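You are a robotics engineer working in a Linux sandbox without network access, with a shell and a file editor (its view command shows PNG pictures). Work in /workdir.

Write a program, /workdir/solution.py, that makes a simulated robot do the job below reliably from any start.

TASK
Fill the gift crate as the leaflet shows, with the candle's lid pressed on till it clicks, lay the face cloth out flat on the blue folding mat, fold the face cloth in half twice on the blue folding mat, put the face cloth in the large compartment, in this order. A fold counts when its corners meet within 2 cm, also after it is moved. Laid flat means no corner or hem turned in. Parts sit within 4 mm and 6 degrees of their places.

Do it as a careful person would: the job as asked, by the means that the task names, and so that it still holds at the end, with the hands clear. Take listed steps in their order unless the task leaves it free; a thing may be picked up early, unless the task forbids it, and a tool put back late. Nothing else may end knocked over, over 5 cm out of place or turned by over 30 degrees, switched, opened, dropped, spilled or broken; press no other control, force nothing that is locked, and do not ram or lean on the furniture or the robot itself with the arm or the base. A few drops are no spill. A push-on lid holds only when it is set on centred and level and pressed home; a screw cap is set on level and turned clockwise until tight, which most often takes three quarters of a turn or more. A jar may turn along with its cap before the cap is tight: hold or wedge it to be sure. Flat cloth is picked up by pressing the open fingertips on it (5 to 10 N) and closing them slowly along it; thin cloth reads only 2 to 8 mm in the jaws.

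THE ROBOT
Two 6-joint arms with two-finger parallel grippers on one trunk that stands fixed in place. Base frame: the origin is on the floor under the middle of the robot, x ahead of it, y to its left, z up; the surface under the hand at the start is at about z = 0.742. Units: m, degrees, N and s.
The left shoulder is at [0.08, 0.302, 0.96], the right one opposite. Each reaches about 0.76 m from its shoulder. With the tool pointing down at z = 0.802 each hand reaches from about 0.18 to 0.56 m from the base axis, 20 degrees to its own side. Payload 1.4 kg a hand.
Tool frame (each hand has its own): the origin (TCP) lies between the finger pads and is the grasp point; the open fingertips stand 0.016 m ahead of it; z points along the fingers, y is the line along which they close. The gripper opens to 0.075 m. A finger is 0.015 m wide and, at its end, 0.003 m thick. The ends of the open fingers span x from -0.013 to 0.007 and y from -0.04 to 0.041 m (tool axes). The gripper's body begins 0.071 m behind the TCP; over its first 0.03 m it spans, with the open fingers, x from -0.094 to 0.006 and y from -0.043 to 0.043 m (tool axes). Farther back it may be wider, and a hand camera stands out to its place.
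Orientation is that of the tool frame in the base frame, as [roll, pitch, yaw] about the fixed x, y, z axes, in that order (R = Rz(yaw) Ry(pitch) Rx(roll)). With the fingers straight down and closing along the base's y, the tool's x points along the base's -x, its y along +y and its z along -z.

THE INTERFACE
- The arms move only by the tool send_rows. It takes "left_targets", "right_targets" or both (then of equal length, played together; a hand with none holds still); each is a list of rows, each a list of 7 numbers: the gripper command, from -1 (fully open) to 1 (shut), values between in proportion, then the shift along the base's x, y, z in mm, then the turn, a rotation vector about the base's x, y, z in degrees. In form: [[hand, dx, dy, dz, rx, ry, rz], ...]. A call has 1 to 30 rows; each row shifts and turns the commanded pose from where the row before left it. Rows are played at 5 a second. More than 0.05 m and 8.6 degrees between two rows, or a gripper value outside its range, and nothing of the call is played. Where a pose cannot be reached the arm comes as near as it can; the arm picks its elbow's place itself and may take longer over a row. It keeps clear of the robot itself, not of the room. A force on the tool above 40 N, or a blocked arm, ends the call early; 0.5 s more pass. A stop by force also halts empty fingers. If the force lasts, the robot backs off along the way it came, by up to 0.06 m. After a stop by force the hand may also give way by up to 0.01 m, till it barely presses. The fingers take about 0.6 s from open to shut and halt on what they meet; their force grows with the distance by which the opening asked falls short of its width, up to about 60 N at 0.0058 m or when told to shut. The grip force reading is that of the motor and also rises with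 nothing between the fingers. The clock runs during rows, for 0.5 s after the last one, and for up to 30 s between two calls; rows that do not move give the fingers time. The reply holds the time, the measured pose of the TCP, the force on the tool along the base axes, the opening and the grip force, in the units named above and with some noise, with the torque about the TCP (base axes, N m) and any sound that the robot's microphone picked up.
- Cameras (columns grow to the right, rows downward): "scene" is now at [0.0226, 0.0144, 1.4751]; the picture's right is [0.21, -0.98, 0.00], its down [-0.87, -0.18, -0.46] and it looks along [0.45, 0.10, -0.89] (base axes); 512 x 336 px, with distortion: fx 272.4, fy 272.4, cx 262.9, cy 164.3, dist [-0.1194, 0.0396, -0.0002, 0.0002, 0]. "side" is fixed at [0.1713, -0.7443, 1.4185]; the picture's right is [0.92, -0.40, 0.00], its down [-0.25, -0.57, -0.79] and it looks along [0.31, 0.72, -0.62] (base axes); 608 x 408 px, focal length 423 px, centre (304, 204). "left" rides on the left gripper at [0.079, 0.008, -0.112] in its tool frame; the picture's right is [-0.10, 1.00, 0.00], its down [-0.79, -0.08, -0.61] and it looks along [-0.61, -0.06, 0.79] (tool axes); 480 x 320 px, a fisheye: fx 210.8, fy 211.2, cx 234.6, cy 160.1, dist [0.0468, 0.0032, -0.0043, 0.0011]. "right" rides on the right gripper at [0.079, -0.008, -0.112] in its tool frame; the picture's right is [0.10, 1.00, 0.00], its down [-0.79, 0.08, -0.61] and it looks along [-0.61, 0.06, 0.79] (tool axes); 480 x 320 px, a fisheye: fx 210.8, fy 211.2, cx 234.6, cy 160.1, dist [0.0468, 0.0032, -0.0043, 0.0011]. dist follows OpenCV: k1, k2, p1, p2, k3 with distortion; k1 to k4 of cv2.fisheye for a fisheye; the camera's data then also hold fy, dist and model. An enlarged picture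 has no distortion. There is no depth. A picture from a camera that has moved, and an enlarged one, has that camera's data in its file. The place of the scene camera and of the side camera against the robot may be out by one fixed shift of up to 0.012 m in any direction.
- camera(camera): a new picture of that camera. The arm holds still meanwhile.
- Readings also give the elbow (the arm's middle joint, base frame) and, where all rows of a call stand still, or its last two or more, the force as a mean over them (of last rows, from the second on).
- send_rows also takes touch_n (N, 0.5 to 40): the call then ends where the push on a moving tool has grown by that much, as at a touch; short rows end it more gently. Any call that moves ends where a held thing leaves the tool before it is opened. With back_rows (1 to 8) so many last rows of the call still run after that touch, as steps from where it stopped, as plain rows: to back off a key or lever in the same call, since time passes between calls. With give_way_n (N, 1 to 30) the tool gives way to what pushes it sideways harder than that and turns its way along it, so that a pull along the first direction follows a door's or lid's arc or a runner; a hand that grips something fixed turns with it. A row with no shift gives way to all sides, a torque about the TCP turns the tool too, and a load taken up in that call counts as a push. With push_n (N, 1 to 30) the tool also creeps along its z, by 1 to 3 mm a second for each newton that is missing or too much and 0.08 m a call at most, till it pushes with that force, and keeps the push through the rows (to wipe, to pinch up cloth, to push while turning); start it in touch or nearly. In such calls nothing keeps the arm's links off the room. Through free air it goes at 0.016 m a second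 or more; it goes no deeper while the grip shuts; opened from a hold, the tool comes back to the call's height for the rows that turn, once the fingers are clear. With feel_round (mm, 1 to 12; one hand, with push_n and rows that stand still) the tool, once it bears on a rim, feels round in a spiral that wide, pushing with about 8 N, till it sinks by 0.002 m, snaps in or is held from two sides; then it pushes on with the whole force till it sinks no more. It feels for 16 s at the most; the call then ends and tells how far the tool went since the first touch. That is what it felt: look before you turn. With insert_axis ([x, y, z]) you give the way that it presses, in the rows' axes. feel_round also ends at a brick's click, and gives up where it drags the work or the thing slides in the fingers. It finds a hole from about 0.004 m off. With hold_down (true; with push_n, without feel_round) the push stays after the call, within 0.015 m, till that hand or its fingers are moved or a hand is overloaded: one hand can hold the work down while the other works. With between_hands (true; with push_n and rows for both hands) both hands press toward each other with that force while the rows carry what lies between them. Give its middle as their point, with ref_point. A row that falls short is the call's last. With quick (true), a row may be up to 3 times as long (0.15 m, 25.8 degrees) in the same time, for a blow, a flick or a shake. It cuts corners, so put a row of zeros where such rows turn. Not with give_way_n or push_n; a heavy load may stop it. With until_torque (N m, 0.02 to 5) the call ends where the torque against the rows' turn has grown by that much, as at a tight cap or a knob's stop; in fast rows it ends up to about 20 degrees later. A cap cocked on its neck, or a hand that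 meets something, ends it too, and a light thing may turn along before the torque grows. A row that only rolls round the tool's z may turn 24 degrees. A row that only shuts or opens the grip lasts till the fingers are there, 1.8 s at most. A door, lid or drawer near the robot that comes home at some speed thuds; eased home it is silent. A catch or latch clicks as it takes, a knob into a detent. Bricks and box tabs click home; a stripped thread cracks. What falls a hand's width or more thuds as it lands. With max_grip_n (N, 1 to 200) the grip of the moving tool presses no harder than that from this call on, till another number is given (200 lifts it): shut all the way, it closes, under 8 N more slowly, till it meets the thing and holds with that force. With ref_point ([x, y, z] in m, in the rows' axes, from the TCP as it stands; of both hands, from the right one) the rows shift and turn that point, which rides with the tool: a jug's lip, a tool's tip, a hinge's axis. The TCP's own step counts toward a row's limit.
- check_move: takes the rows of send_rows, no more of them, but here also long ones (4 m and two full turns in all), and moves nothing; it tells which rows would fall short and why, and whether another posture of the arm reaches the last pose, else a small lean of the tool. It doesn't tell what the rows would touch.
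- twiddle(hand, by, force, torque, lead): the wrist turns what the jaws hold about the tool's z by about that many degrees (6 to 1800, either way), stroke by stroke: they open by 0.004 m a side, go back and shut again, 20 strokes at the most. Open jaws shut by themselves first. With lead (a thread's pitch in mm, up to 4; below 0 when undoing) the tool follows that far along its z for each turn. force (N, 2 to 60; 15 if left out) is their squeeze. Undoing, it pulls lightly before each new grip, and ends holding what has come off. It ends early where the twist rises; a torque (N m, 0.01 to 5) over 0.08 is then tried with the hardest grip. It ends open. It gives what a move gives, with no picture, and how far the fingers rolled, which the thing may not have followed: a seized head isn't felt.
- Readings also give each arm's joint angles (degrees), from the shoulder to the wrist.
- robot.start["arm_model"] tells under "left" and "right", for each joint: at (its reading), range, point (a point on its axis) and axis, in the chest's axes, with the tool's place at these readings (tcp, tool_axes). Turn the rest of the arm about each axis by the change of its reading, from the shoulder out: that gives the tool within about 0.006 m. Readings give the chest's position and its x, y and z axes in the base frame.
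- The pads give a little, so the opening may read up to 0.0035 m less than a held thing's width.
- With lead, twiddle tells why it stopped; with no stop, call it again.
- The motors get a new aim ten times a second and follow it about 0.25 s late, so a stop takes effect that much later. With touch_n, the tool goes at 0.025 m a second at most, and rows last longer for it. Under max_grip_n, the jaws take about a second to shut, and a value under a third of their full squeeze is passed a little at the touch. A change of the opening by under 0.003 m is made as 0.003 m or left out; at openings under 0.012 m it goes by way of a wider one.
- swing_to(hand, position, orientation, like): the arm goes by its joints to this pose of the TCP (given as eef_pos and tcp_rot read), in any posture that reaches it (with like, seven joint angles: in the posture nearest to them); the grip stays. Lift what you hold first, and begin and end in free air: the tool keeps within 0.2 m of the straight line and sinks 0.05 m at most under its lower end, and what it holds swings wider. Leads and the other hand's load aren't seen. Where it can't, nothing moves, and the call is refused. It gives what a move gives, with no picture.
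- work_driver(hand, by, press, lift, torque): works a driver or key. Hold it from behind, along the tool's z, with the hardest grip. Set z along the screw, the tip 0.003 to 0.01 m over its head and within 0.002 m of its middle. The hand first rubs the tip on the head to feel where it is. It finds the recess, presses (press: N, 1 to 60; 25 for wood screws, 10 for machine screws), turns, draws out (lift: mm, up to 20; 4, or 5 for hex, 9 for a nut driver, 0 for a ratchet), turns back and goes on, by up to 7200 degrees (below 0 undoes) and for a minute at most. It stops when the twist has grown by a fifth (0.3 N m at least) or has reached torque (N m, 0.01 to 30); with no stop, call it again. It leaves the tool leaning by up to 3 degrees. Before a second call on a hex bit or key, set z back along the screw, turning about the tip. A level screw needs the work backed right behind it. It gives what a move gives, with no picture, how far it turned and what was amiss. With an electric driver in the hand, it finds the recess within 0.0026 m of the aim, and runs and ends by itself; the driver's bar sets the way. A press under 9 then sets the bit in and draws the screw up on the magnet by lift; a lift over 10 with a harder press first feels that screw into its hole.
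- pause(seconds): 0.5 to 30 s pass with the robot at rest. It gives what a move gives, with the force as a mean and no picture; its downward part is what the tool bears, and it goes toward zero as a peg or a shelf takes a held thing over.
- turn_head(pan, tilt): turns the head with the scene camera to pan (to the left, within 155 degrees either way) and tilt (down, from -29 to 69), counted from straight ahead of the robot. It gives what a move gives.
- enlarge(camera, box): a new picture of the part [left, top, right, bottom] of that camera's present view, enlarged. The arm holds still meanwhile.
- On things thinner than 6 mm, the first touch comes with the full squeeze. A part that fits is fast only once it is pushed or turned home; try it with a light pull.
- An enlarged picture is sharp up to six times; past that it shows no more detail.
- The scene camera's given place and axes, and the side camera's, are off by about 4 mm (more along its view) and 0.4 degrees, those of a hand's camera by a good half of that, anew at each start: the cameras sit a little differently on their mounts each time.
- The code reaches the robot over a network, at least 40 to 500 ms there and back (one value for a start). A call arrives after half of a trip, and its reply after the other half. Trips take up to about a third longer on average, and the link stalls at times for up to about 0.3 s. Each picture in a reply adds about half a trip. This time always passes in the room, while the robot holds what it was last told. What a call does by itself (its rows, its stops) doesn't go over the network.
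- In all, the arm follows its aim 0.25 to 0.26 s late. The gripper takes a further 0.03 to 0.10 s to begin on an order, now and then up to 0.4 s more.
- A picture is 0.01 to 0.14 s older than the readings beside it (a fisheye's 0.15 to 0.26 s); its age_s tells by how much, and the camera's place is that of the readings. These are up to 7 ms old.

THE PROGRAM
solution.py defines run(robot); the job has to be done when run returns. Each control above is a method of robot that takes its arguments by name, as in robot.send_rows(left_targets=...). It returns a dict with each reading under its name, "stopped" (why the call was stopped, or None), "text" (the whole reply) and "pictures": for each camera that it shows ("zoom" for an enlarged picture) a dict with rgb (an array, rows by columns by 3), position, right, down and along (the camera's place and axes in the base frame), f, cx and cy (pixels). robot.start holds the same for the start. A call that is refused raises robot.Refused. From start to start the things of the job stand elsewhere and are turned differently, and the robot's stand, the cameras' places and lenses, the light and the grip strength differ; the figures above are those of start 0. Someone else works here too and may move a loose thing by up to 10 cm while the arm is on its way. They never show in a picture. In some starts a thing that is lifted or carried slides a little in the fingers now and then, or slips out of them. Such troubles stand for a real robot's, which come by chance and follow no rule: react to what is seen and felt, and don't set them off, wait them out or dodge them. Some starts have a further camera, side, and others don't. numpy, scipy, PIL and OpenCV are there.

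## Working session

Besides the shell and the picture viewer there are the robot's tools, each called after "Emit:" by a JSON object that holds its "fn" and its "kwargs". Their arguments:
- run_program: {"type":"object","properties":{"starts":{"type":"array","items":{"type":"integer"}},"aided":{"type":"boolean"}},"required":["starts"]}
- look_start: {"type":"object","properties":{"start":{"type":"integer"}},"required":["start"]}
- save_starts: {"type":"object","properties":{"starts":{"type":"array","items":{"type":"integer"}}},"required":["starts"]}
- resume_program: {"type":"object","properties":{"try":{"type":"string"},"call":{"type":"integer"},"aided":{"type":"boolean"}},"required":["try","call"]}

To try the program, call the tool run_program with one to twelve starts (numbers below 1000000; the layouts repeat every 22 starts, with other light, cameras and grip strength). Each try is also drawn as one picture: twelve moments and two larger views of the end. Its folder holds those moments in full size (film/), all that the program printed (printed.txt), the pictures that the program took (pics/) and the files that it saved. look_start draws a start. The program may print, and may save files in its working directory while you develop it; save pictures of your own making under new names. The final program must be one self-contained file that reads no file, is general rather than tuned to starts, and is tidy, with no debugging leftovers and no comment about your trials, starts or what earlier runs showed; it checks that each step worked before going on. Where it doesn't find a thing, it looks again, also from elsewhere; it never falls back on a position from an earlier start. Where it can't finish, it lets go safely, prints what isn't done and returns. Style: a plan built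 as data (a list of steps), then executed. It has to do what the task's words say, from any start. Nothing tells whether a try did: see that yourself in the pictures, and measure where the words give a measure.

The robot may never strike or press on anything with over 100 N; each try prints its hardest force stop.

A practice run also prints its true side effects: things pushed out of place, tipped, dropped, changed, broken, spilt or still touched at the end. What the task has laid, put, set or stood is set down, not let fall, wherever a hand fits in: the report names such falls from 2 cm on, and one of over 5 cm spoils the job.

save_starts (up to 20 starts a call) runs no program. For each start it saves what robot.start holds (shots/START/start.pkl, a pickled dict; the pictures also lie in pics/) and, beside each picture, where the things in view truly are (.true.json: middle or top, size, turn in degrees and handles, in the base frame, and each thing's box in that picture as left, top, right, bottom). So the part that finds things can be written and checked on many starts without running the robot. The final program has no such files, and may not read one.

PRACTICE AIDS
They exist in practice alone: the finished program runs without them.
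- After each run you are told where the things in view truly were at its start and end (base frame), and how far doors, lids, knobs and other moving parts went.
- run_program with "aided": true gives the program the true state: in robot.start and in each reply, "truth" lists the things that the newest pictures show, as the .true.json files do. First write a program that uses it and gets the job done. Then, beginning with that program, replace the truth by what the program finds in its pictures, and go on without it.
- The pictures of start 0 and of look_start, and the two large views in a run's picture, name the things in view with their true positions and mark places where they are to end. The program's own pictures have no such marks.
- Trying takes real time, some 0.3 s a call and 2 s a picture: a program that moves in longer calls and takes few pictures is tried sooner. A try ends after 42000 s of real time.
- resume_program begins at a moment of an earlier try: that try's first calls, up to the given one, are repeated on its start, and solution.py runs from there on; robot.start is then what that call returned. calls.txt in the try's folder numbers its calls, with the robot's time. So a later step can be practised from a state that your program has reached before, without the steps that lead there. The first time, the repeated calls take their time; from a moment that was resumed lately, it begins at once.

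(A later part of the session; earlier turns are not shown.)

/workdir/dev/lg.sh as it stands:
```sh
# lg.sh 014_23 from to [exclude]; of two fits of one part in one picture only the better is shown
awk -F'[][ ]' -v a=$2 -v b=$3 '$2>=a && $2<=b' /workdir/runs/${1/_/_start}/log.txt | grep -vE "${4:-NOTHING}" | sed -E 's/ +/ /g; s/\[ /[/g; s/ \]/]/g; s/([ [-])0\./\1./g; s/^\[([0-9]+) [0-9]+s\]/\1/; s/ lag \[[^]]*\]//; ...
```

Emit:
{"fn": "run_program", "kwargs": {"starts": [374,375,381,382,384,386,387,389,390,391,392,395], "aided": true}}

```text
start 374: the program ran to its end; ended at 548 s after 354 calls; force stops 0; side effects: none; picture: runs/031_start374/film.png
truly, at the start (base frame, m): crate divider middle [0.47, -0.42, 0.771], turned -6.0 degrees; cork insert middle [0.565, -0.241, 0.753], turned -93.0 degrees; shower gel bottle middle [0.505, 0.464, 0.781], turned 76.0 degrees; lotion bottle middle [0.594, 0.139, 0.781], turned 96.0 degrees; lip balm stick middle [0.532, 0.416, 0.774], turned -127.0 degrees; bath salts jar middle [0.447, 0.369, 0.771], turned -123.0 degrees; travel candle middle [0.525, 0.34, 0.762], turned -117.0 degrees; candle lid middle [0.573, 0.076, 0.746], turned -23.0 degrees; face cloth middle [0.268, 0.43, 0.761], its own corners [[0.309, 0.496, 0.746], [0.219, 0.451, 0.743], [0.213, 0.299, 0.743], [0.375, 0.462, 0.745]], 34% lying open; blue folding mat top [0.38, 0.065, 0.742], turned -90.0 degrees; large compartment top [0.345, -0.23, 0.745], turned -90.0 degrees; gift crate middle [0.38, -0.23, 0.763], turned -90.0 degrees
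truly, at the end (base frame, m): crate divider middle [0.445, -0.231, 0.772], turned 90.0 degrees; cork insert middle [0.485, -0.231, 0.759], turned -90.0 degrees; shower gel bottle middle [0.486, -0.157, 0.799], turned -23.0 degrees; lotion bottle middle [0.486, -0.192, 0.799], turned 36.0 degrees; lip balm stick middle [0.486, -0.223, 0.792], turned 111.0 degrees; bath salts jar middle [0.486, -0.255, 0.789], turned 110.0 degrees; travel candle middle [0.486, -0.3, 0.78], turned 165.0 degrees; candle lid middle [0.486, -0.3, 0.801], turned -13.0 degrees; face cloth middle [0.339, -0.238, 0.758], its own corners [[0.299, -0.15, 0.755], [0.297, -0.163, 0.749], [0.299, -0.163, 0.769], [0.302, -0.155, 0.76]], 27% lying open; blue folding mat top [0.38, 0.065, 0.742], turned -90.0 degrees; large compartment top [0.345, -0.23, 0.745], turned -90.0 degrees; divider holder middle [0.47, -0.419, 0.748], turned -5.0 degrees; gift crate middle [0.38, -0.23, 0.763], turned -90.0 degrees

start 375: the program ran to its end; ended at 781 s after 397 calls; force stops 0; side effects: none; picture: runs/031_start375/film.png
truly, at the start (base frame, m): crate divider middle [0.518, -0.563, 0.771], turned -19.0 degrees; cork insert middle [0.735, -0.475, 0.753], turned -21.0 degrees; shower gel bottle middle [0.674, 0.194, 0.781], turned 164.0 degrees; lotion bottle middle [0.609, 0.199, 0.781], turned 159.0 degrees; lip balm stick middle [0.59, 0.278, 0.774], turned 96.0 degrees; bath salts jar middle [0.764, 0.165, 0.771], turned 20.0 degrees; travel candle middle [0.686, -0.052, 0.762], turned -70.0 degrees; candle lid middle [0.553, 0.367, 0.746], turned -74.0 degrees; face cloth middle [0.386, 0.28, 0.762], its own corners [[0.428, 0.344, 0.748], [0.336, 0.302, 0.743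], [0.338, 0.146, 0.743], [0.487, 0.314, 0.745]], 33% lying open; blue folding mat top [0.48, -0.085, 0.742], turned -90.0 degrees; large compartment top [0.445, -0.38, 0.745], turned -90.0 degrees; gift crate middle [0.48, -0.38, 0.763], turned -90.0 degrees
truly, at the end (base frame, m): crate divider middle [0.545, -0.379, 0.772], turned -90.0 degrees; cork insert middle [0.585, -0.378, 0.759], turned -90.0 degrees; shower gel bottle middle [0.586, -0.303, 0.799], turned 95.0 degrees; lotion bottle middle [0.585, -0.339, 0.799], turned 67.0 degrees; lip balm stick middle [0.585, -0.37, 0.792], turned -2.0 degrees; bath salts jar middle [0.586, -0.403, 0.789], turned -39.0 degrees; travel candle middle [0.586, -0.447, 0.78], turned -95.0 degrees; candle lid middle [0.586, -0.447, 0.801], turned 151.0 degrees; face cloth middle [0.446, -0.374, 0.759], its own corners [[0.4, -0.304, 0.749], [0.388, -0.306, 0.767], [0.395, -0.299, 0.758], [0.396, -0.296, 0.751]], 26% lying open; blue folding mat top [0.48, -0.085, 0.742], turned -90.0 degrees; large compartment top [0.445, -0.38, 0.745], turned -90.0 degrees; gift crate middle [0.48, -0.38, 0.763], turned -90.0 degrees; divider holder middle [0.519, -0.561, 0.748], turned -19.0 degrees

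start 381: the program ran to its end; ended at 608 s after 329 calls; force stops 0; side effects: none; picture: runs/031_start381/film.png
truly, at the start (base frame, m): crate divider middle [0.467, -0.516, 0.771], turned 16.0 degrees; cork insert middle [0.721, -0.439, 0.753], turned -53.0 degrees; shower gel bottle middle [0.657, 0.296, 0.781], turned 41.0 degrees; lotion bottle middle [0.585, 0.409, 0.781], turned 53.0 degrees; lip balm stick middle [0.567, 0.256, 0.774], turned -76.0 degrees; bath salts jar middle [0.603, 0.209, 0.771], turned 86.0 degrees; travel candle middle [0.696, 0.026, 0.762], turned -3.0 degrees; candle lid middle [0.526, 0.198, 0.746], turned 0.0 degrees; face cloth middle [0.367, 0.273, 0.762], its own corners [[0.399, 0.346, 0.743], [0.318, 0.29, 0.743], [0.327, 0.138, 0.743], [0.47, 0.311, 0.744]], 33% lying open; blue folding mat top [0.48, -0.035, 0.742], turned -90.0 degrees; large compartment top [0.445, -0.33, 0.745], turned -90.0 degrees; gift crate middle [0.48, -0.33, 0.763], turned -90.0 degrees
truly, at the end (base frame, m): crate divider middle [0.545, -0.329, 0.772], turned -90.0 degrees; cork insert middle [0.585, -0.328, 0.759], turned -90.0 degrees; shower gel bottle middle [0.586, -0.253, 0.799], turned -49.0 degrees; lotion bottle middle [0.586, -0.288, 0.799], turned -46.0 degrees; lip balm stick middle [0.585, -0.319, 0.792], turned -166.0 degrees; bath salts jar middle [0.586, -0.352, 0.789], turned 6.0 degrees; travel candle middle [0.586, -0.396, 0.78], turned -83.0 degrees; candle lid middle [0.586, -0.396, 0.801], turned -29.0 degrees; face cloth middle [0.44, -0.331, 0.758], its own corners [[0.386, -0.262, 0.749], [0.384, -0.266, 0.77], [0.389, -0.253, 0.758], [0.391, -0.254, 0.752]], 27% lying open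; blue folding mat top [0.48, -0.035, 0.742], turned -90.0 degrees; large compartment top [0.445, -0.33, 0.745], turned -90.0 degrees; divider holder middle [0.468, -0.518, 0.748], turned 16.0 degrees; gift crate middle [0.48, -0.329, 0.763], turned -90.0 degrees

start 382: the program ran to its end; ended at 530 s after 333 calls; force stops 0; side effects: none; picture: runs/031_start382/film.png
truly, at the start (base frame, m): crate divider middle [0.357, -0.397, 0.771], turned -17.0 degrees; cork insert middle [0.623, -0.045, 0.754], turned -89.0 degrees; shower gel bottle middle [0.52, 0.392, 0.781], turned -69.0 degrees; lotion bottle middle [0.432, 0.498, 0.781], turned -128.0 degrees; lip balm stick middle [0.631, 0.284, 0.774], turned -153.0 degrees; bath salts jar middle [0.499, 0.302, 0.771], turned 121.0 degrees; travel candle middle [0.334, 0.51, 0.762], turned 164.0 degrees; candle lid middle [0.569, 0.304, 0.746], turned -107.0 degrees; face cloth middle [0.335, 0.345, 0.761], its own corners [[0.353, 0.419, 0.745], [0.28, 0.351, 0.743], [0.327, 0.204, 0.745], [0.426, 0.41, 0.744]], 34% lying open; blue folding mat top [0.43, 0.065, 0.742], turned -90.0 degrees; large compartment top [0.395, -0.23, 0.745], turned -90.0 degrees; gift crate middle [0.43, -0.23, 0.763], turned -90.0 degrees
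truly, at the end (base frame, m): crate divider middle [0.496, -0.233, 0.772], turned 90.0 degrees; cork insert middle [0.535, -0.231, 0.759], turned -90.0 degrees; shower gel bottle middle [0.536, -0.156, 0.799], turned -149.0 degrees; lotion bottle middle [0.536, -0.191, 0.799], turned 136.0 degrees; lip balm stick middle [0.536, -0.222, 0.792], turned 137.0 degrees; bath salts jar middle [0.536, -0.255, 0.789], turned 90.0 degrees; travel candle middle [0.536, -0.298, 0.78], turned 44.0 degrees; candle lid middle [0.536, -0.298, 0.801], turned -132.0 degrees; face cloth middle [0.394, -0.227, 0.758], its own corners [[0.333, -0.152, 0.749], [0.339, -0.163, 0.769], [0.352, -0.15, 0.761], [0.34, -0.149, 0.753]], 27% lying open; blue folding mat top [0.43, 0.065, 0.742], turned -90.0 degrees; large compartment top [0.395, -0.231, 0.745], turned -90.0 degrees; divider holder middle [0.358, -0.396, 0.748], turned -18.0 degrees; gift crate middle [0.43, -0.232, 0.763], turned -90.0 degrees

start 384: the program ran to its end; ended at 601 s after 335 calls; force stops 0; side effects: none; picture: runs/031_start384/film.png
truly, at the start (base frame, m): crate divider middle [0.47, -0.513, 0.771], turned -11.0 degrees; cork insert middle [0.757, -0.342, 0.753], turned -124.0 degrees; shower gel bottle middle [0.688, 0.084, 0.781], turned -81.0 degrees; lotion bottle middle [0.603, 0.291, 0.781], turned 101.0 degrees; lip balm stick middle [0.694, -0.013, 0.774], turned 128.0 degrees; bath salts jar middle [0.577, 0.389, 0.771], turned 108.0 degrees; travel candle middle [0.544, 0.177, 0.762], turned -53.0 degrees; candle lid middle [0.662, 0.281, 0.746], turned 7.0 degrees; face cloth middle [0.364, 0.276, 0.763], its own corners [[0.399, 0.346, 0.743], [0.321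, 0.289, 0.743], [0.329, 0.142, 0.743], [0.469, 0.309, 0.745]], 32% lying open; blue folding mat top [0.48, -0.035, 0.742], turned -90.0 degrees; large compartment top [0.445, -0.33, 0.745], turned -90.0 degrees; gift crate middle [0.48, -0.33, 0.763], turned -90.0 degrees; divider holder middle [0.47, -0.513, 0.748], turned -11.0 degrees
truly, at the end (base frame, m): crate divider middle [0.546, -0.329, 0.772], turned -90.0 degrees; cork insert middle [0.585, -0.329, 0.759], turned -90.0 degrees; shower gel bottle middle [0.586, -0.255, 0.799], turned -151.0 degrees; lotion bottle middle [0.586, -0.291, 0.799], turned 21.0 degrees; lip balm stick middle [0.586, -0.321, 0.792], turned 109.0 degrees; bath salts jar middle [0.586, -0.354, 0.789], turned 19.0 degrees; travel candle middle [0.586, -0.397, 0.78], turned -133.0 degrees; candle lid middle [0.586, -0.397, 0.801], turned -23.0 degrees; face cloth middle [0.44, -0.332, 0.759], its own corners [[0.394, -0.264, 0.749], [0.384, -0.263, 0.771], [0.397, -0.252, 0.757], [0.4, -0.258, 0.749]], 27% lying open; blue folding mat top [0.48, -0.035, 0.742], turned -90.0 degrees; large compartment top [0.445, -0.33, 0.745], turned -90.0 degrees; divider holder middle [0.47, -0.513, 0.748], turned -10.0 degrees; gift crate middle [0.48, -0.329, 0.763], turned -90.0 degrees

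start 386: the program ran to its end; ended at 519 s after 317 calls; force stops 0; side effects: none; picture: runs/031_start386/film.png
truly, at the start (base frame, m): crate divider middle [0.447, -0.521, 0.771], turned -8.0 degrees; cork insert middle [0.686, -0.339, 0.753], turned 105.0 degrees; shower gel bottle middle [0.441, 0.378, 0.781], turned -121.0 degrees; lotion bottle middle [0.64, 0.155, 0.781], turned -164.0 degrees; lip balm stick middle [0.505, 0.224, 0.774], turned 20.0 degrees; bath salts jar middle [0.554, 0.254, 0.771], turned -170.0 degrees; travel candle middle [0.624, 0.378, 0.762], turned -57.0 degrees; candle lid middle [0.585, 0.179, 0.746], turned -90.0 degrees; face cloth middle [0.379, 0.256, 0.761], its own corners [[0.405, 0.329, 0.745], [0.327, 0.268, 0.743], [0.358, 0.115, 0.745], [0.478, 0.307, 0.745]], 33% lying open; blue folding mat top [0.43, -0.035, 0.742], turned -90.0 degrees; large compartment top [0.395, -0.33, 0.745], turned -90.0 degrees; gift crate middle [0.43, -0.33, 0.763], turned -90.0 degrees
truly, at the end (base frame, m): crate divider middle [0.495, -0.328, 0.772], turned -90.0 degrees; cork insert middle [0.535, -0.328, 0.759], turned -90.0 degrees; shower gel bottle middle [0.536, -0.253, 0.799], turned 149.0 degrees; lotion bottle middle [0.536, -0.289, 0.799], turned 127.0 degrees; lip balm stick middle [0.535, -0.32, 0.792], turned -50.0 degrees; bath salts jar middle [0.536, -0.352, 0.789], turned 160.0 degrees; travel candle middle [0.536, -0.396, 0.78], turned -147.0 degrees; candle lid middle [0.536, -0.396, 0.801], turned 131.0 degrees; face cloth middle [0.398, -0.331, 0.759], its own corners [[0.333, -0.277, 0.749], [0.325, -0.275, 0.762], [0.334, -0.262, 0.758], [0.336, -0.271, 0.755]], 27%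 lying open; blue folding mat top [0.43, -0.035, 0.742], turned -90.0 degrees; large compartment top [0.395, -0.329, 0.745], turned -90.0 degrees; divider holder middle [0.447, -0.521, 0.748], turned -8.0 degrees; gift crate middle [0.43, -0.329, 0.763], turned -90.0 degrees; yellow ribbon spool middle [0.336, 0.895, 0.77], turned -90.0 degrees

start 387: the program ran to its end; ended at 856 s after 528 calls; force stops 0; side effects: none; picture: runs/031_start387/film.png
truly, at the start (base frame, m): crate divider middle [0.524, -0.565, 0.771], turned -5.0 degrees; cork insert middle [0.786, -0.465, 0.753], turned -167.0 degrees; shower gel bottle middle [0.522, 0.387, 0.781], turned -131.0 degrees; lotion bottle middle [0.713, 0.278, 0.781], turned 52.0 degrees; lip balm stick middle [0.703, 0.21, 0.774], turned 68.0 degrees; bath salts jar middle [0.656, 0.131, 0.771], turned -142.0 degrees; travel candle middle [0.592, 0.277, 0.762], turned -68.0 degrees; candle lid middle [0.719, -0.077, 0.746], turned -7.0 degrees; face cloth middle [0.48, 0.156, 0.761], its own corners [[0.507, 0.229, 0.747], [0.427, 0.169, 0.743], [0.452, 0.016, 0.745], [0.577, 0.206, 0.747]], 34% lying open; blue folding mat top [0.53, -0.085, 0.742], turned -90.0 degrees; large compartment top [0.495, -0.38, 0.745], turned -90.0 degrees; gift crate middle [0.53, -0.38, 0.763], turned -90.0 degrees; divider holder middle [0.524, -0.565, 0.748], turned -5.0 degrees
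truly, at the end (base frame, m): crate divider middle [0.572, -0.415, 0.772], turned 89.0 degrees; cork insert middle [0.609, -0.414, 0.759], turned -93.0 degrees; shower gel bottle middle [0.613, -0.34, 0.799], turned 127.0 degrees; lotion bottle middle [0.611, -0.376, 0.799], turned -20.0 degrees; lip balm stick middle [0.61, -0.406, 0.792], turned -15.0 degrees; bath salts jar middle [0.608, -0.439, 0.789], turned 175.0 degrees; travel candle middle [0.611, -0.485, 0.786], turned -150.0 degrees; candle lid middle [0.625, -0.487, 0.801], turned 19.0 degrees; face cloth middle [0.468, -0.408, 0.758], its own corners [[0.407, -0.345, 0.749], [0.406, -0.342, 0.764], [0.417, -0.332, 0.755], [0.416, -0.333, 0.749]], 27% lying open; blue folding mat top [0.53, -0.085, 0.742], turned -90.0 degrees; large compartment top [0.472, -0.413, 0.745], turned -91.0 degrees; gift crate middle [0.507, -0.413, 0.763], turned -91.0 degrees; divider holder middle [0.524, -0.566, 0.748], turned -3.0 degrees; yellow ribbon spool middle [0.436, 0.845, 0.77], turned -90.0 degrees

start 389: the program ran to its end; ended at 493 s after 312 calls; force stops 0; side effects: none; picture: runs/031_start389/film.png
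truly, at the start (base frame, m): crate divider middle [0.37, -0.395, 0.771], turned 25.0 degrees; cork insert middle [0.616, -0.265, 0.753], turned -85.0 degrees; shower gel bottle middle [0.654, 0.181, 0.781], turned 132.0 degrees; lotion bottle middle [0.712, 0.244, 0.781], turned 22.0 degrees; lip balm stick middle [0.694, 0.373, 0.774], turned -142.0 degrees; bath salts jar middle [0.471, 0.449, 0.771], turned -6.0 degrees; travel candle middle [0.496, 0.292, 0.762], turned 90.0 degrees; candle lid middle [0.591, 0.34, 0.746], turned -40.0 degrees; face cloth middle [0.313, 0.328, 0.762], its own corners [[0.33, 0.402, 0.743], [0.26, 0.329, 0.743], [0.316, 0.188, 0.745], [0.394, 0.396, 0.746]], 33% lying open; blue folding mat top [0.43, 0.065, 0.742], turned -90.0 degrees; large compartment top [0.395, -0.23, 0.745], turned -90.0 degrees; gift crate middle [0.43, -0.23, 0.763], turned -90.0 degrees; divider holder middle [0.37, -0.395, 0.748], turned 25.0 degrees
truly, at the end (base frame, m): crate divider middle [0.496, -0.232, 0.772], turned 90.0 degrees; cork insert middle [0.535, -0.231, 0.759], turned -90.0 degrees; shower gel bottle middle [0.536, -0.158, 0.799], turned 62.0 degrees; lotion bottle middle [0.536, -0.192, 0.799], turned -28.0 degrees; lip balm stick middle [0.536, -0.223, 0.792], turned 138.0 degrees; bath salts jar middle [0.536, -0.256, 0.789], turned -43.0 degrees; travel candle middle [0.536, -0.299, 0.78], turned 9.0 degrees; candle lid middle [0.536, -0.299, 0.801], turned -71.0 degrees; face cloth middle [0.385, -0.239, 0.758], its own corners [[0.345, -0.157, 0.749], [0.343, -0.163, 0.77], [0.351, -0.156, 0.76], [0.351, -0.153, 0.753]], 26% lying open; blue folding mat top [0.43, 0.065, 0.742], turned -90.0 degrees; large compartment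 top [0.395, -0.231, 0.745], turned -90.0 degrees; divider holder middle [0.371, -0.397, 0.748], turned 25.0 degrees; gift crate middle [0.43, -0.231, 0.763], turned -90.0 degrees

start 390: the program ran to its end; ended at 582 s after 351 calls; force stops 0; side effects: none; picture: runs/031_start390/film.png
truly, at the start (base frame, m): crate divider middle [0.441, -0.536, 0.771], turned 16.0 degrees; cork insert middle [0.72, -0.48, 0.753], turned 91.0 degrees; shower gel bottle middle [0.628, 0.219, 0.781], turned 54.0 degrees; lotion bottle middle [0.685, 0.044, 0.781], turned 51.0 degrees; lip balm stick middle [0.568, 0.139, 0.774], turned 83.0 degrees; bath salts jar middle [0.55, 0.219, 0.771], turned 166.0 degrees; travel candle middle [0.668, 0.104, 0.762], turned -144.0 degrees; candle lid middle [0.722, 0.223, 0.746], turned 1.0 degrees; face cloth middle [0.352, 0.164, 0.761], its own corners [[0.389, 0.231, 0.747], [0.3, 0.182, 0.743], [0.311, 0.024, 0.744], [0.451, 0.208, 0.744]], 33% lying open; blue folding mat top [0.48, -0.085, 0.742], turned -90.0 degrees; large compartment top [0.445, -0.38, 0.745], turned -90.0 degrees; gift crate middle [0.48, -0.38, 0.763], turned -90.0 degrees
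truly, at the end (base frame, m): crate divider middle [0.545, -0.379, 0.772], turned -90.0 degrees; cork insert middle [0.585, -0.379, 0.759], turned -90.0 degrees; shower gel bottle middle [0.586, -0.304, 0.799], turned -36.0 degrees; lotion bottle middle [0.586, -0.341, 0.799], turned -19.0 degrees; lip balm stick middle [0.586, -0.371, 0.792], turned 5.0 degrees; bath salts jar middle [0.586, -0.404, 0.789], turned -154.0 degrees; travel candle middle [0.586, -0.448, 0.78], turned 137.0 degrees; candle lid middle [0.586, -0.448, 0.801], turned -128.0 degrees; face cloth middle [0.444, -0.376, 0.758], its own corners [[0.389, -0.304, 0.749], [0.389, -0.314, 0.77], [0.389, -0.301, 0.757], [0.394, -0.301, 0.752]], 27% lying open; blue folding mat top [0.48, -0.085, 0.742], turned -90.0 degrees; large compartment top [0.445, -0.38, 0.745], turned -90.0 degrees; divider holder middle [0.441, -0.537, 0.748], turned 16.0 degrees; gift crate middle [0.48, -0.38, 0.763], turned -90.0 degrees; yellow ribbon spool middle [0.386, 0.845, 0.77], turned -90.0 degrees; purple ribbon spool middle [0.438, 0.845, 0.77], turned -90.0 degrees

start 391: the program ran to its end; ended at 564 s after 357 calls; force stops 0; side effects: none; picture: runs/031_start391/film.png
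truly, at the start (base frame, m): crate divider middle [0.352, -0.366, 0.771], turned -34.0 degrees; cork insert middle [0.623, -0.171, 0.753], turned -92.0 degrees; shower gel bottle middle [0.673, 0.47, 0.781], turned 6.0 degrees; lotion bottle middle [0.625, 0.446, 0.781], turned 174.0 degrees; lip balm stick middle [0.634, 0.047, 0.774], turned -66.0 degrees; bath salts jar middle [0.495, 0.51, 0.771], turned -9.0 degrees; travel candle middle [0.492, 0.364, 0.762], turned -140.0 degrees; candle lid middle [0.612, 0.351, 0.746], turned 76.0 degrees; face cloth middle [0.325, 0.433, 0.762], its own corners [[0.366, 0.499, 0.748], [0.275, 0.455, 0.743], [0.275, 0.3, 0.743], [0.417, 0.466, 0.746]], 33% lying open; blue folding mat top [0.43, 0.115, 0.742], turned -90.0 degrees; large compartment top [0.395, -0.18, 0.745], turned -90.0 degrees; divider holder middle [0.352, -0.366, 0.748], turned -34.0 degrees; gift crate middle [0.43, -0.18, 0.763], turned -90.0 degrees
truly, at the end (base frame, m): crate divider middle [0.496, -0.183, 0.772], turned 90.0 degrees; cork insert middle [0.536, -0.182, 0.759], turned -90.0 degrees; shower gel bottle middle [0.537, -0.108, 0.799], turned -93.0 degrees; lotion bottle middle [0.536, -0.143, 0.799], turned 94.0 degrees; lip balm stick middle [0.536, -0.173, 0.792], turned -126.0 degrees; bath salts jar middle [0.536, -0.206, 0.789], turned -80.0 degrees; travel candle middle [0.536, -0.25, 0.78], turned 149.0 degrees; candle lid middle [0.536, -0.25, 0.801], turned 35.0 degrees; face cloth middle [0.385, -0.188, 0.759], its own corners [[0.348, -0.101, 0.753], [0.351, -0.102, 0.761], [0.348, -0.113, 0.771], [0.344, -0.107, 0.751]], 26% lying open; blue folding mat top [0.43, 0.115, 0.742], turned -90.0 degrees; large compartment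 top [0.396, -0.182, 0.745], turned -90.0 degrees; divider holder middle [0.353, -0.366, 0.748], turned -34.0 degrees; gift crate middle [0.431, -0.182, 0.763], turned -90.0 degrees

start 392: the program ran to its end; ended at 522 s after 345 calls; force stops 0; side effects: none; picture: runs/031_start392/film.png
truly, at the start (base frame, m): crate divider middle [0.381, -0.426, 0.771], turned 18.0 degrees; cork insert middle [0.617, -0.228, 0.753], turned -86.0 degrees; shower gel bottle middle [0.676, 0.306, 0.781], turned 138.0 degrees; lotion bottle middle [0.706, 0.385, 0.781], turned 106.0 degrees; lip balm stick middle [0.473, 0.322, 0.774], turned -75.0 degrees; bath salts jar middle [0.518, 0.416, 0.771], turned 121.0 degrees; travel candle middle [0.625, 0.124, 0.762], turned 118.0 degrees; candle lid middle [0.608, 0.432, 0.746], turned -34.0 degrees; face cloth middle [0.32, 0.368, 0.762], its own corners [[0.359, 0.428, 0.743], [0.27, 0.386, 0.743], [0.28, 0.232, 0.745], [0.42, 0.409, 0.744]], 33% lying open; blue folding mat top [0.43, 0.065, 0.742], turned -90.0 degrees; large compartment top [0.395, -0.23, 0.745], turned -90.0 degrees; gift crate middle [0.43, -0.23, 0.763], turned -90.0 degrees; divider holder middle [0.381, -0.426, 0.748], turned 18.0 degrees
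truly, at the end (base frame, m): crate divider middle [0.496, -0.232, 0.772], turned 90.0 degrees; cork insert middle [0.535, -0.232, 0.759], turned -90.0 degrees; shower gel bottle middle [0.536, -0.158, 0.799], turned 57.0 degrees; lotion bottle middle [0.536, -0.193, 0.799], turned 36.0 degrees; lip balm stick middle [0.536, -0.223, 0.792], turned -146.0 degrees; bath salts jar middle [0.536, -0.256, 0.789], turned 80.0 degrees; travel candle middle [0.536, -0.3, 0.78], turned 60.0 degrees; candle lid middle [0.536, -0.3, 0.801], turned -75.0 degrees; face cloth middle [0.389, -0.236, 0.758], its own corners [[0.344, -0.161, 0.749], [0.345, -0.165, 0.77], [0.346, -0.152, 0.758], [0.346, -0.152, 0.752]], 26% lying open; blue folding mat top [0.43, 0.065, 0.742], turned -90.0 degrees; large compartment top [0.395, -0.231, 0.745], turned -90.0 degrees; divider holder middle [0.381, -0.424, 0.748], turned 19.0 degrees; gift crate middle [0.43, -0.231, 0.763], turned -90.0 degrees

start 395: the program ran to its end; ended at 561 s after 340 calls; force stops 0; side effects: none; picture: runs/031_start395/film.png
truly, at the start (base frame, m): crate divider middle [0.474, -0.491, 0.771], turned -22.0 degrees; cork insert middle [0.755, -0.397, 0.753], turned -78.0 degrees; shower gel bottle middle [0.549, 0.341, 0.781], turned 152.0 degrees; lotion bottle middle [0.511, 0.183, 0.781], turned 102.0 degrees; lip balm stick middle [0.535, 0.277, 0.774], turned 120.0 degrees; bath salts jar middle [0.662, -0.02, 0.772], turned 156.0 degrees; travel candle middle [0.612, 0.417, 0.762], turned -137.0 degrees; candle lid middle [0.625, 0.207, 0.746], turned -61.0 degrees; face cloth middle [0.368, 0.223, 0.762], its own corners [[0.378, 0.301, 0.748], [0.313, 0.224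, 0.743], [0.368, 0.081, 0.745], [0.445, 0.296, 0.744]], 33% lying open; blue folding mat top [0.48, -0.035, 0.742], turned -90.0 degrees; large compartment top [0.445, -0.33, 0.745], turned -90.0 degrees; gift crate middle [0.48, -0.33, 0.763], turned -90.0 degrees
truly, at the end (base frame, m): crate divider middle [0.546, -0.327, 0.772], turned -89.0 degrees; cork insert middle [0.585, -0.325, 0.759], turned -89.0 degrees; shower gel bottle middle [0.585, -0.251, 0.799], turned 63.0 degrees; lotion bottle middle [0.586, -0.285, 0.799], turned 23.0 degrees; lip balm stick middle [0.586, -0.316, 0.792], turned 30.0 degrees; bath salts jar middle [0.586, -0.349, 0.789], turned 126.0 degrees; travel candle middle [0.587, -0.393, 0.78], turned 103.0 degrees; candle lid middle [0.587, -0.393, 0.801], turned -71.0 degrees; face cloth middle [0.445, -0.327, 0.758], its own corners [[0.409, -0.253, 0.749], [0.403, -0.255, 0.768], [0.403, -0.246, 0.757], [0.397, -0.245, 0.749]], 27% lying open; blue folding mat top [0.48, -0.035, 0.742], turned -90.0 degrees; large compartment top [0.445, -0.328, 0.745], turned -89.0 degrees; divider holder middle [0.474, -0.491, 0.748], turned -22.0 degrees; gift crate middle [0.48, -0.327, 0.763], turned -89.0 degrees
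```

```bash
cd /workdir/dev; python3 cq.py 031 | cut -c1-480; echo; bash lg.sh 031_387 215 430 "crate q|FIND|travel" | awk 'length($0)<140' | grep -vE "^[0-9]+ (candle|lid|bath salts|insert) q" | head -150
```

```text
374 !the held thing left the to !the bath salts is no longe | two.l#274 0.56 | two#291 0.74 | two#307 1.0 | FO1#325 D(-4,-7) C(-4,10) e9.2 | FO2.l#339 D(-4,-3) C(-3,0) B(2,-7) =8 e6.9 | ST#354 D(2,13) C(5,8) B(2,0) =13 e11.8 !All steps are done.
375 !the held thing left the to !the held thing left the to | two#347 1.0 | FO1#365 D(0,1) C(-1,7) e5.6 | FO2.r#384 D(0,1) C(0,-1) B(1,-8) =9 e6.3 | ST#397 D(-4,8) C(-5,5) B(-12,-2) =12 e9.4 !All steps are done.
381 | two#285 1.0 | FO1#302 D(-7,-1) C(-10,7) e9.8 | FO2.l#316 D(-6,-1) C(-7,3) B(-5,-10) =13 e8.5 | ST#329 D(5,8) C(3,9) B(-2,-4) =13 e11.2 !All steps are done.
382 !the lid is no longer where | two#286 0.99 | FO1#304 D(0,0) C(-4,6) e6.5 | FO2.l#319 D(-1,0) C(1,1) B(2,-11) =12 e6.0 | ST#333 D(7,3) C(19,2) B(6,-11) =19 e20.6 !All steps are done.
384 | two#290 1.0 | FO1#308 D(3,2) C(-2,9) e7.6 | FO2.l#322 D(3,2) C(1,6) B(-4,-9) =15 e10.3 | ST#335 D(6,6) C(3,12) B(-10,1) =17 e15.1 !All steps are done.
386 | two#272 1.0 | FO1#289 D(7,2) C(-4,10) e11.1 | FO2.l#303 D(7,3) C(-2,20) B(-9,10) =20 e8.0 | ST#317 D(3,6) C(1,15) B(-8,2) =15 e12.7 !All steps are done.
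387 !the arm was blocked (hand  !the arm was blocked (hand  !the arm was blocked (hand  !the arm was blocked (hand  !the arm was blocked (hand  !the arm was blocked (hand  !the candle is not seen in  | two#477 1.0 | FO1#495 D(6,7) C(7,16) e17.9 | FO2.r#514 D(6,8) C(5,9) B(-1,0) =10 e7.1 | ST#528 D(9,12) C(10,13) B(-1,3) =16 e12.2 !All steps are done.
389 !the held thing left the to | two#266 1.0 | FO1#283 D(-1,0) C(-2,7) e7.5 | FO2.l#297 D(0,0) C(0,1) B(-1,-8) =9 e5.7 | ST#312 D(6,4) C(6,1) B(-2,-6) =12 e10.0 !All steps are done.
390 !the held thing left the to | two#305 1.0 | FO1#322 D(-2,0) C(-8,8) e15.2 | FO2.r#338 D(-2,1) C(-6,1) B(2,-9) =12 e8.3 | ST#351 D(5,3) C(0,3) B(0,-10) =13 e13.7 !All steps are done.
391 !the insert is no longer wh | two.l#276 0.52 | two#293 0.81 | two#309 1.0 | FO1#327 D(-2,0) C(-3,8) e9.3 | FO2.l#343 D(-2,0) C(-1,0) B(2,-9) =9 e6.9 | ST#357 D(4,6) C(7,5) B(4,-6) =12 e14.5 !All steps are done.
392 | two#298 1.0 | FO1#316 D(-11,0) C(-16,8) e8.7 | FO2.l#330 D(-10,0) C(-5,3) B(5,-8) =17 e17.1 | ST#345 D(2,9) C(2,9) B(1,-4) =13 e13.3 !All steps are done.
395 !the candle is no longer wh | two#295 1.0 | FO1#312 D(-13,0) C(-15,7) e11.9 | FO2.l#327 D(-13,-1) C(-13,1) B(-2,-7) =13 e15.4 | ST#340 D(-12,8) C(-6,7) B(-6,-2) =14 e14.2 !All steps are done.

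215 grip {'right': (0.0466, .0465, .0)}
216 r z .7951 off [.5 -1.1 -1.1] [-.1 -.2 -.1] F [1 1 -] o .0465
219 HOME insert [.5 2 .2] {'centre': [.618, -.414, .759], 'yaw': -92.0, 'tilt': 0, 'foot_top_z': [.746, .772]}
222 spot shower gel q .84 err [.9 .4 -.3] lean .0/0
222 spot lotion q .82 err [.6 .3 -.2] lean .0/0
222 spot lip balm q .78 err [.6 .1 -.3] lean .0/0
222 spot lip balm q .77 err [.6 - -.4] lean .0/0
222 spot bath salts q .78 err [.5 -.2 -.4] lean .0/0
222 spot bath salts q .77 err [.5 -.2 -.3] lean .0/0
222 spot candle q .86 err [.4 .2 -.5] lean .0/0
222 spot lid q .95 err [-.2 .6 .3] lean .0/0
222 CHECKPOINT 222
222 PACK lip balm
222 PICK lip balm left hd -10 tilt 50 -> hd -50 tilt 50 tip [5.5  50] w .018 final False
224 lip balm q .83 [-1.7 1.3 -1.1] .4° err [-1.2 1.4 -1.5] lean .4/0
225 l z .8002 off [-1 .6 -.6] [.3 .3 .3] F [- 1 2] o .033
226 grip {'left': (0.0, .0171, 34.6)}
226 SET_DOWN
228 lip balm q .75 [1.4 -2.2 1.4] .9° err [-.3 -2.3 1.5] lean 1.3/0
228 lip balm q .75 [1.5 -2.3 1.4] 1.1° err [-.2 -2.4 1.5] lean 1.4/0
229 l z .8013 off [-1.4 1.1 .3] [.2 .3 -] F [-3 4 9] o .0171
229 LET_GO
230 grip {'left': (0.0331, .033, .1)}
231 l z .8314 off [1.8 -2.1 1.8] [-.4 -.7 -.2] F [1 -1 -1] o .033
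231 PICK lip balm right hd 30 tilt 50 -> hd -12 tilt 50 tip [5.5  36] w .018 final True
233 lip balm q .72 [.8 2.9 .7] .1° err [.2 1.1 .5] lean .2/0
234 r z .7901 off [-.5 -.3 .5] [-.2 -.1 -.2] F [  2] o .0345
235 grip {'right': (0.0, .0171, 35.0)}
235 SEAT
237 lip balm q .67 [.2 1.4 -.2] .5° err [.9 .7 .2] lean 18.3/18
237 lip balm q .67 [.2 1.4 -.2] .5° err [.9 .7 .2] lean 18.3/18
237 rel [-3.3 .7 34.5] lean 18.2 
238 r z .8262 off [.3 .1 -.7] [-.1  ] F [-1 - 1] o .0171
239 lip balm q .70 [-.1  -] .4° err [1.6 -.2 .7] lean 18.6/18
239 lip balm q .70 [-  -.1] .6° err [1.7 -.2 .6] lean 18.7/18
239 rel [-1.3 -.1 20.5] lean 18.6 
240 r z .8124 off [-2.7 1.1 -2.4] [.3 .9 ] F [4  -1] o .0171
241 lip balm q .60 [.9 .3 -.2] .8° err [1.7 .7 -1.8] lean 1.6/0
241 lip balm q .61 [.7 .3 -.3] 2.0° err [1.5 .7 -2] lean 2.9/0
241 rel [.8 1.9 3.3] lean 1.7 
242 r z .8050 off [-.9 .7 .3] [.2 .1 .1] F [-3  6] o .0171
243 lip balm q .58 [-.2 - -] .4° err [1 .8 -1.4] lean .7/1
243 lip balm q .58 [-.4  -.1] .8° err [.9 .8 -1.5] lean 1.1/1
243 rel [.7 .8 -1.4] lean .8 
243 LET_GO
244 grip {'right': (0.0331, .033, .1)}
245 r z .8461 off [1.9 -.1 1.1] [-.3 -.7 .1] F [- - -2] o .033
249 lip balm q .81 [1.1 -1.1 ] .3° err [.4 .2 ] lean .3/0
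249 lip balm q .81 [.4 -1.4 .1] .6° err [1.5 -.6 -1.3] lean .4/0
249 HOME lip balm [- - ] {'centre': [.619, -.406, .792], 'yaw': -13.0, 'tilt': 0, 'foot_top_z': [.758, .826]}
249 CHECKPOINT 249
249 PACK lotion
249 PICK lotion left hd -20 tilt 55 -> hd -50 tilt 55 tip [6.5  46] w .028 final False
251 lotion q .79 [-1.3 3.2 -1.6] .3° err [-.7 3.5 -1.7] lean .3/0
252 l z .7951 off [-.2 .1 ] [ - -] F [-  2] o .045
253 grip {'left': (0.0, .027, 35.6)}
253 SET_DOWN
255 lotion q .72 [.5 -1 -.1] .3° err [-1.4 -.8 1.5] lean .8/1
255 lotion q .71 [.5 -1 -.1] .4° err [-1.4 -.8 1.4] lean .8/1
256 l z .7990 off [-.2 -.6 .9] [-.1  -.3] F [-2 2 4] o .027
256 LET_GO
257 grip {'left': (0.043, .0429, .1)}
258 l z .8450 off [1.3 -2 1.8] [-.4 -.7 -.1] F [ - -2] o .0429
258 PICK lotion right hd 30 tilt 50 -> hd -12 tilt 50 tip [5.5  46] w .028 final True
260 lotion q .70 [1.8 1.5 .1] .4° err [-.5 .9 .5] lean .3/0
261 r z .8001 off [-.3 .8 .2] [.2 .2 -] F [-  1] o .045
262 grip {'right': (0.0, .027, 34.7)}
262 SEAT
264 lotion q .77 [-1.3 1 .4] 2.4° err [.2 1.4 1.4] lean 18.3/19
264 lotion q .76 [-1.2 1 .3] 2.3° err [.3 1.3 1.3] lean 18.4/19
264 rel [-5.7 .5 36.7] lean 18.4 
265 r z .8368 off [.5 1.3 1] [- -.1 -.1] F [-7  -1] o .027
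266 lotion q .79 [-.1 .1 .1] .1° err [.7 -.3 .1] lean 17.9/18
266 lotion q .79 [-.1 .1 .1] .1° err [.7 -.2 .1] lean 17.9/18
266 rel [-.3 2.1 25.1] lean 18.0 
267 r z .8360 off [.7 .6 .8] [.1  -] F [4 - ] o .027
268 lotion q .74 [-.1  .1] .2° err [.3 .4 .2] lean 17.7/18
268 lotion q .74 [-.2  .2] .3° err [.2 .4 .3] lean 17.6/18
268 rel [-.6 .4 24.5] lean 17.9 
269 r z .8205 off [-3 -.9 -3.6] [.1 1.3 .3] F [3  -2] o .027
270 lotion q .76 [-.4 .1 -.5] 2.2° err [-1 .5 -1.1] lean 3.2/2
270 lotion q .75 [-.7 .1 -.6] 3.6° err [-1.3 .5 -1.3] lean 4.6/2
270 rel [-2.7 -.4 2.3] lean 3.4 
271 r z .8134 off [-3.1 -.2 .1] [.2 .8 ] F [-2 - 4] o .027
272 lotion q .74 [.1  -] 1.0° err [-.9 .1 -2.9] lean 1.6/0
272 lotion q .70 [-.2 .1 -.1] 1.7° err [-1.1 .2 -3] lean 2.4/0
272 rel [-2.4 - -1.6] lean 1.8 
272 LET_GO
273 grip {'right': (0.033, .033, .2)}
274 r z .8587 off [2.4 -1.5 .7] [- -.4 -.1] F [ 1 -2] o .033
278 lotion q .88 [.6 -.4 1.1] .3° err [- 1.5 1.1] lean .3/0
278 lotion q .86 [2.6 -.8 1.9] 1.5° err [1.7 .4 -1] lean .2/0
278 HOME lotion [- - 1.1] {'centre': [.62, -.376, .799], 'yaw': -19.0, 'tilt': 0, 'foot_top_z': [.758, .84]}
278 CHECKPOINT 278
278 PACK shower gel
278 PICK shower gel left hd 10 tilt 30 -> hd -50 tilt 30 tip [1.7  46] w .028 final False
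280 shower gel q .83 [-.3 3.3 .7] .4° err [.6 3.7 .4] lean .4/0
281 l z .8004 off [1 - .4] [.1 - -] F [-1 - 1] o .0429
282 grip {'left': (0.0, .027, 35.2)}
282 SET_DOWN
284 shower gel q .74 [.5 -1.1 -.3] .3° err [-1.5 -1.8 2] lean .3/0
284 shower gel q .74 [.6 -1.2 -.4] .3° err [-1.5 -1.8 2] lean .3/0
285 l z .8010 off [-1.2 .6 2] [.1 .1 -.1] F [-5 5 8] o .027
285 LET_GO
286 grip {'left': (0.043, .0429, .0)}
287 l z .8496 off [2.2 -1.8 -.6] [-.3 -.4 -.1] F [ - -1] o .0429
287 PICK shower gel right hd 30 tilt 50 -> hd -12 tilt 50 tip [5.5  46] w .028 final True
289 shower gel q .78 [.7 1.8 -.9] .2° err [-.5 .4 .7] lean .3/0
290 r z .8003 off [-.5 -.1 -.6] [-.2 .1 -.1] F [- - 1] o .045
291 grip {'right': (0.0, .027, 35.4)}
291 SEAT
293 shower gel q .88 [2 1.2 ] .8° err [.5 .8 .2] lean 17.6/18
293 shower gel q .88 [2 1.2 ] .8° err [.6 .8 .2] lean 17.6/18
293 rel [-.5 1 37.8] lean 17.6 
294 r z .8369 off [-.1  -1.8] [.1 .1 ] F [1  -] o .027
295 shower gel q .86 [-.9 .1 .8] .7° err [.1 1.5 1.6] lean 17.4/18
295 shower gel q .87 [-1.3 .2 1.1] 1.1° err [-.3 1.6 2] lean 16.9/18
295 rel [-2.3 -.5 22] lean 17.4 
296 r z .8210 off [-3.6 -.8 -4] [.1 1.3 -.3] F [3  -1] o .027
297 shower gel q .83 [-.2  -.6] 2.7° err [-.6 .5 -1] lean 3.9/2
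297 shower gel q .83 [-.6 .1 -.7] 3.8° err [-1 .5 -1.1] lean 5.0/2
297 rel [-3.6 -.6 1.6] lean 4.0 
298 r z .8139 off [-3.4  -.3] [- 1.4 -.1] F [-1 -1 4] o .027
299 shower gel q .79 [-.1 - -.1] .8° err [-.8 1.3 -2.7] lean 2.1/0
299 shower gel q .79 [-.3  -.1] 1.1° err [-1 1.3 -2.7] lean 2.5/0
299 rel [-3.6 -.1 -2.1] lean 2.2 
299 LET_GO
300 grip {'right': (0.033, .033, .0)}
301 r z .8591 off [2.2 -.2 1.5] [.1 -.8 .2] F [-1  -1] o .033
305 shower gel q .87 [.2 -.4 1.4] .5° err [-1.1 .9 1.4] lean .5/0
305 shower gel q .87 [2.2 -1.3 2.2] 2.1° err [.4 - -.5] lean .1/0
305 HOME shower gel [- - 1.4] {'centre': [.622, -.34, .799], 'yaw': 127.0, 'tilt': 0, 'foot_top_z': [.758, .84]}
305 CHECKPOINT 305
305 PACK candle
305 PICK candle left hd 0 tilt 35 -> hd -50 tilt 35 tip [2.7  24] w .038 final False
308 l z .7778 off [1.4 -.4 1.3] [-.1 -.1 .2] F [-1 - 2] o .0549
309 grip {'left': (0.0, .0369, 35.7)}
309 SET_DOWN
312 l z .7799 off [- 1 1.8] [.1 .1 -.2] F [-2 3 8] o .0369
312 LET_GO
313 grip {'left': (0.0529, .0528, .1)}
314 l z .8030 off [1.4 -1.3 -.9] [-.1 -.4 -] F [ - -2] o .0528
314 PICK candle right hd 30 tilt 50 -> hd -22 tilt 50 tip [5.5  28] w .038 final True
317 r z .7815 off [-.3 -.1 .1] [-.2 .4 .2] F [- - 2] o .054
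318 grip {'right': (0.0, .0369, 35.4)}
318 SEAT
320 rel [-6.2 2 35.2] lean 17.8 
321 r z .8227 off [-2 .6 .7] [.1 .3 -.1] F [-2  -] o .0369
322 rel [-4.4 .8 26] lean 18.4 
323 r z .8226 off [.9  .2] [-.1 -.2 -.1] F [-2 - ] o .0369
```

```bash
cd /workdir/dev
grep -nE "PRINT|^\[[0-9]+ [0-9]+s\] +!|PACK" ../runs/031_start387/log.txt | cut -d: -f2- | cut -c1-150 | awk '!/PRINT.*blocked/' | head -24; bash lg.sh 031_387 325 345 "crate q|FIND|travel|insert q" | uniq -w 14
```

```text
[23 26s] PACK divider
[125 158s] PACK insert
[142 200s]   ! send_rows stopped in row 6 (right hand): the arm was blocked (hand on something outside); the commanded pose is now the measured one []
[151 216s]   ! send_rows stopped in row 6 (right hand): the arm was blocked (hand on something outside); the commanded pose is now the measured one []
[160 231s]   ! send_rows stopped in row 6 (right hand): the arm was blocked (hand on something outside); the commanded pose is now the measured one []
[169 246s]   ! send_rows stopped in row 6 (right hand): the arm was blocked (hand on something outside); the commanded pose is now the measured one []
[178 262s]   ! send_rows stopped in row 6 (right hand): the arm was blocked (hand on something outside); the commanded pose is now the measured one []
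[187 277s]   ! send_rows stopped in row 6 (right hand): the arm was blocked (hand on something outside); the commanded pose is now the measured one []
[222 332s] PACK lip balm
[249 382s] PACK lotion
[278 434s] PACK shower gel
[305 483s] PACK candle
[344 551s] PRINT candle: the candle is not seen in its place
[356 554s] PACK bath salts
[385 607s] PACK lid
[449 717s]   ! send_rows None ['heard: snap']
[528 855s] PRINT All steps are done.
325 r z .8045 off [-2.4 -.4 -2.2] [.1 1 ] F [3 -1 -1] o .0366
326 candle q .51 [.9 - 1.2] 3.4° err [4 -.9 -.6] lean 2.4/14
326 rel [2.5 -1.2 4.9] lean 2.4 
327 r z .7960 off [2 -1.3 4.7] [.1 -.4 -.1] F [-6 3 7] o .0366
328 candle q .35 [-.5 .1 -] .3° err [2.9 -.4 -2.4] lean .4/16
328 rel [-4.3 1.6 3.8] lean 14.9 
328 LET_GO
329 grip {'right': (0.0426, .0426, .1)}
330 r z .8242 off [1.1 -1.8 -.6] [- -.3 -] F [-  -2] o .0426
334 candle q .50 [4.2 -2 2.6] 4.1° err [.3 .6 -3.4] lean 4.1/16
334 PRESS
336 candle q .88 [-1.3 -.7 1.1] .1° err [.6 -1.1 -.6] lean 17.1/16
337 r z .8196 off [.1 -1.5 .4] [-.4  -] F [  1] o .0
344 candle q .18 [-2.9 4.7 -1.9] 2.5° err [-27.8 11.3 -1.9] lean 2.5/0
344 PRINT candle: the candle is not seen in its place
344 FREE_HANDS
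```

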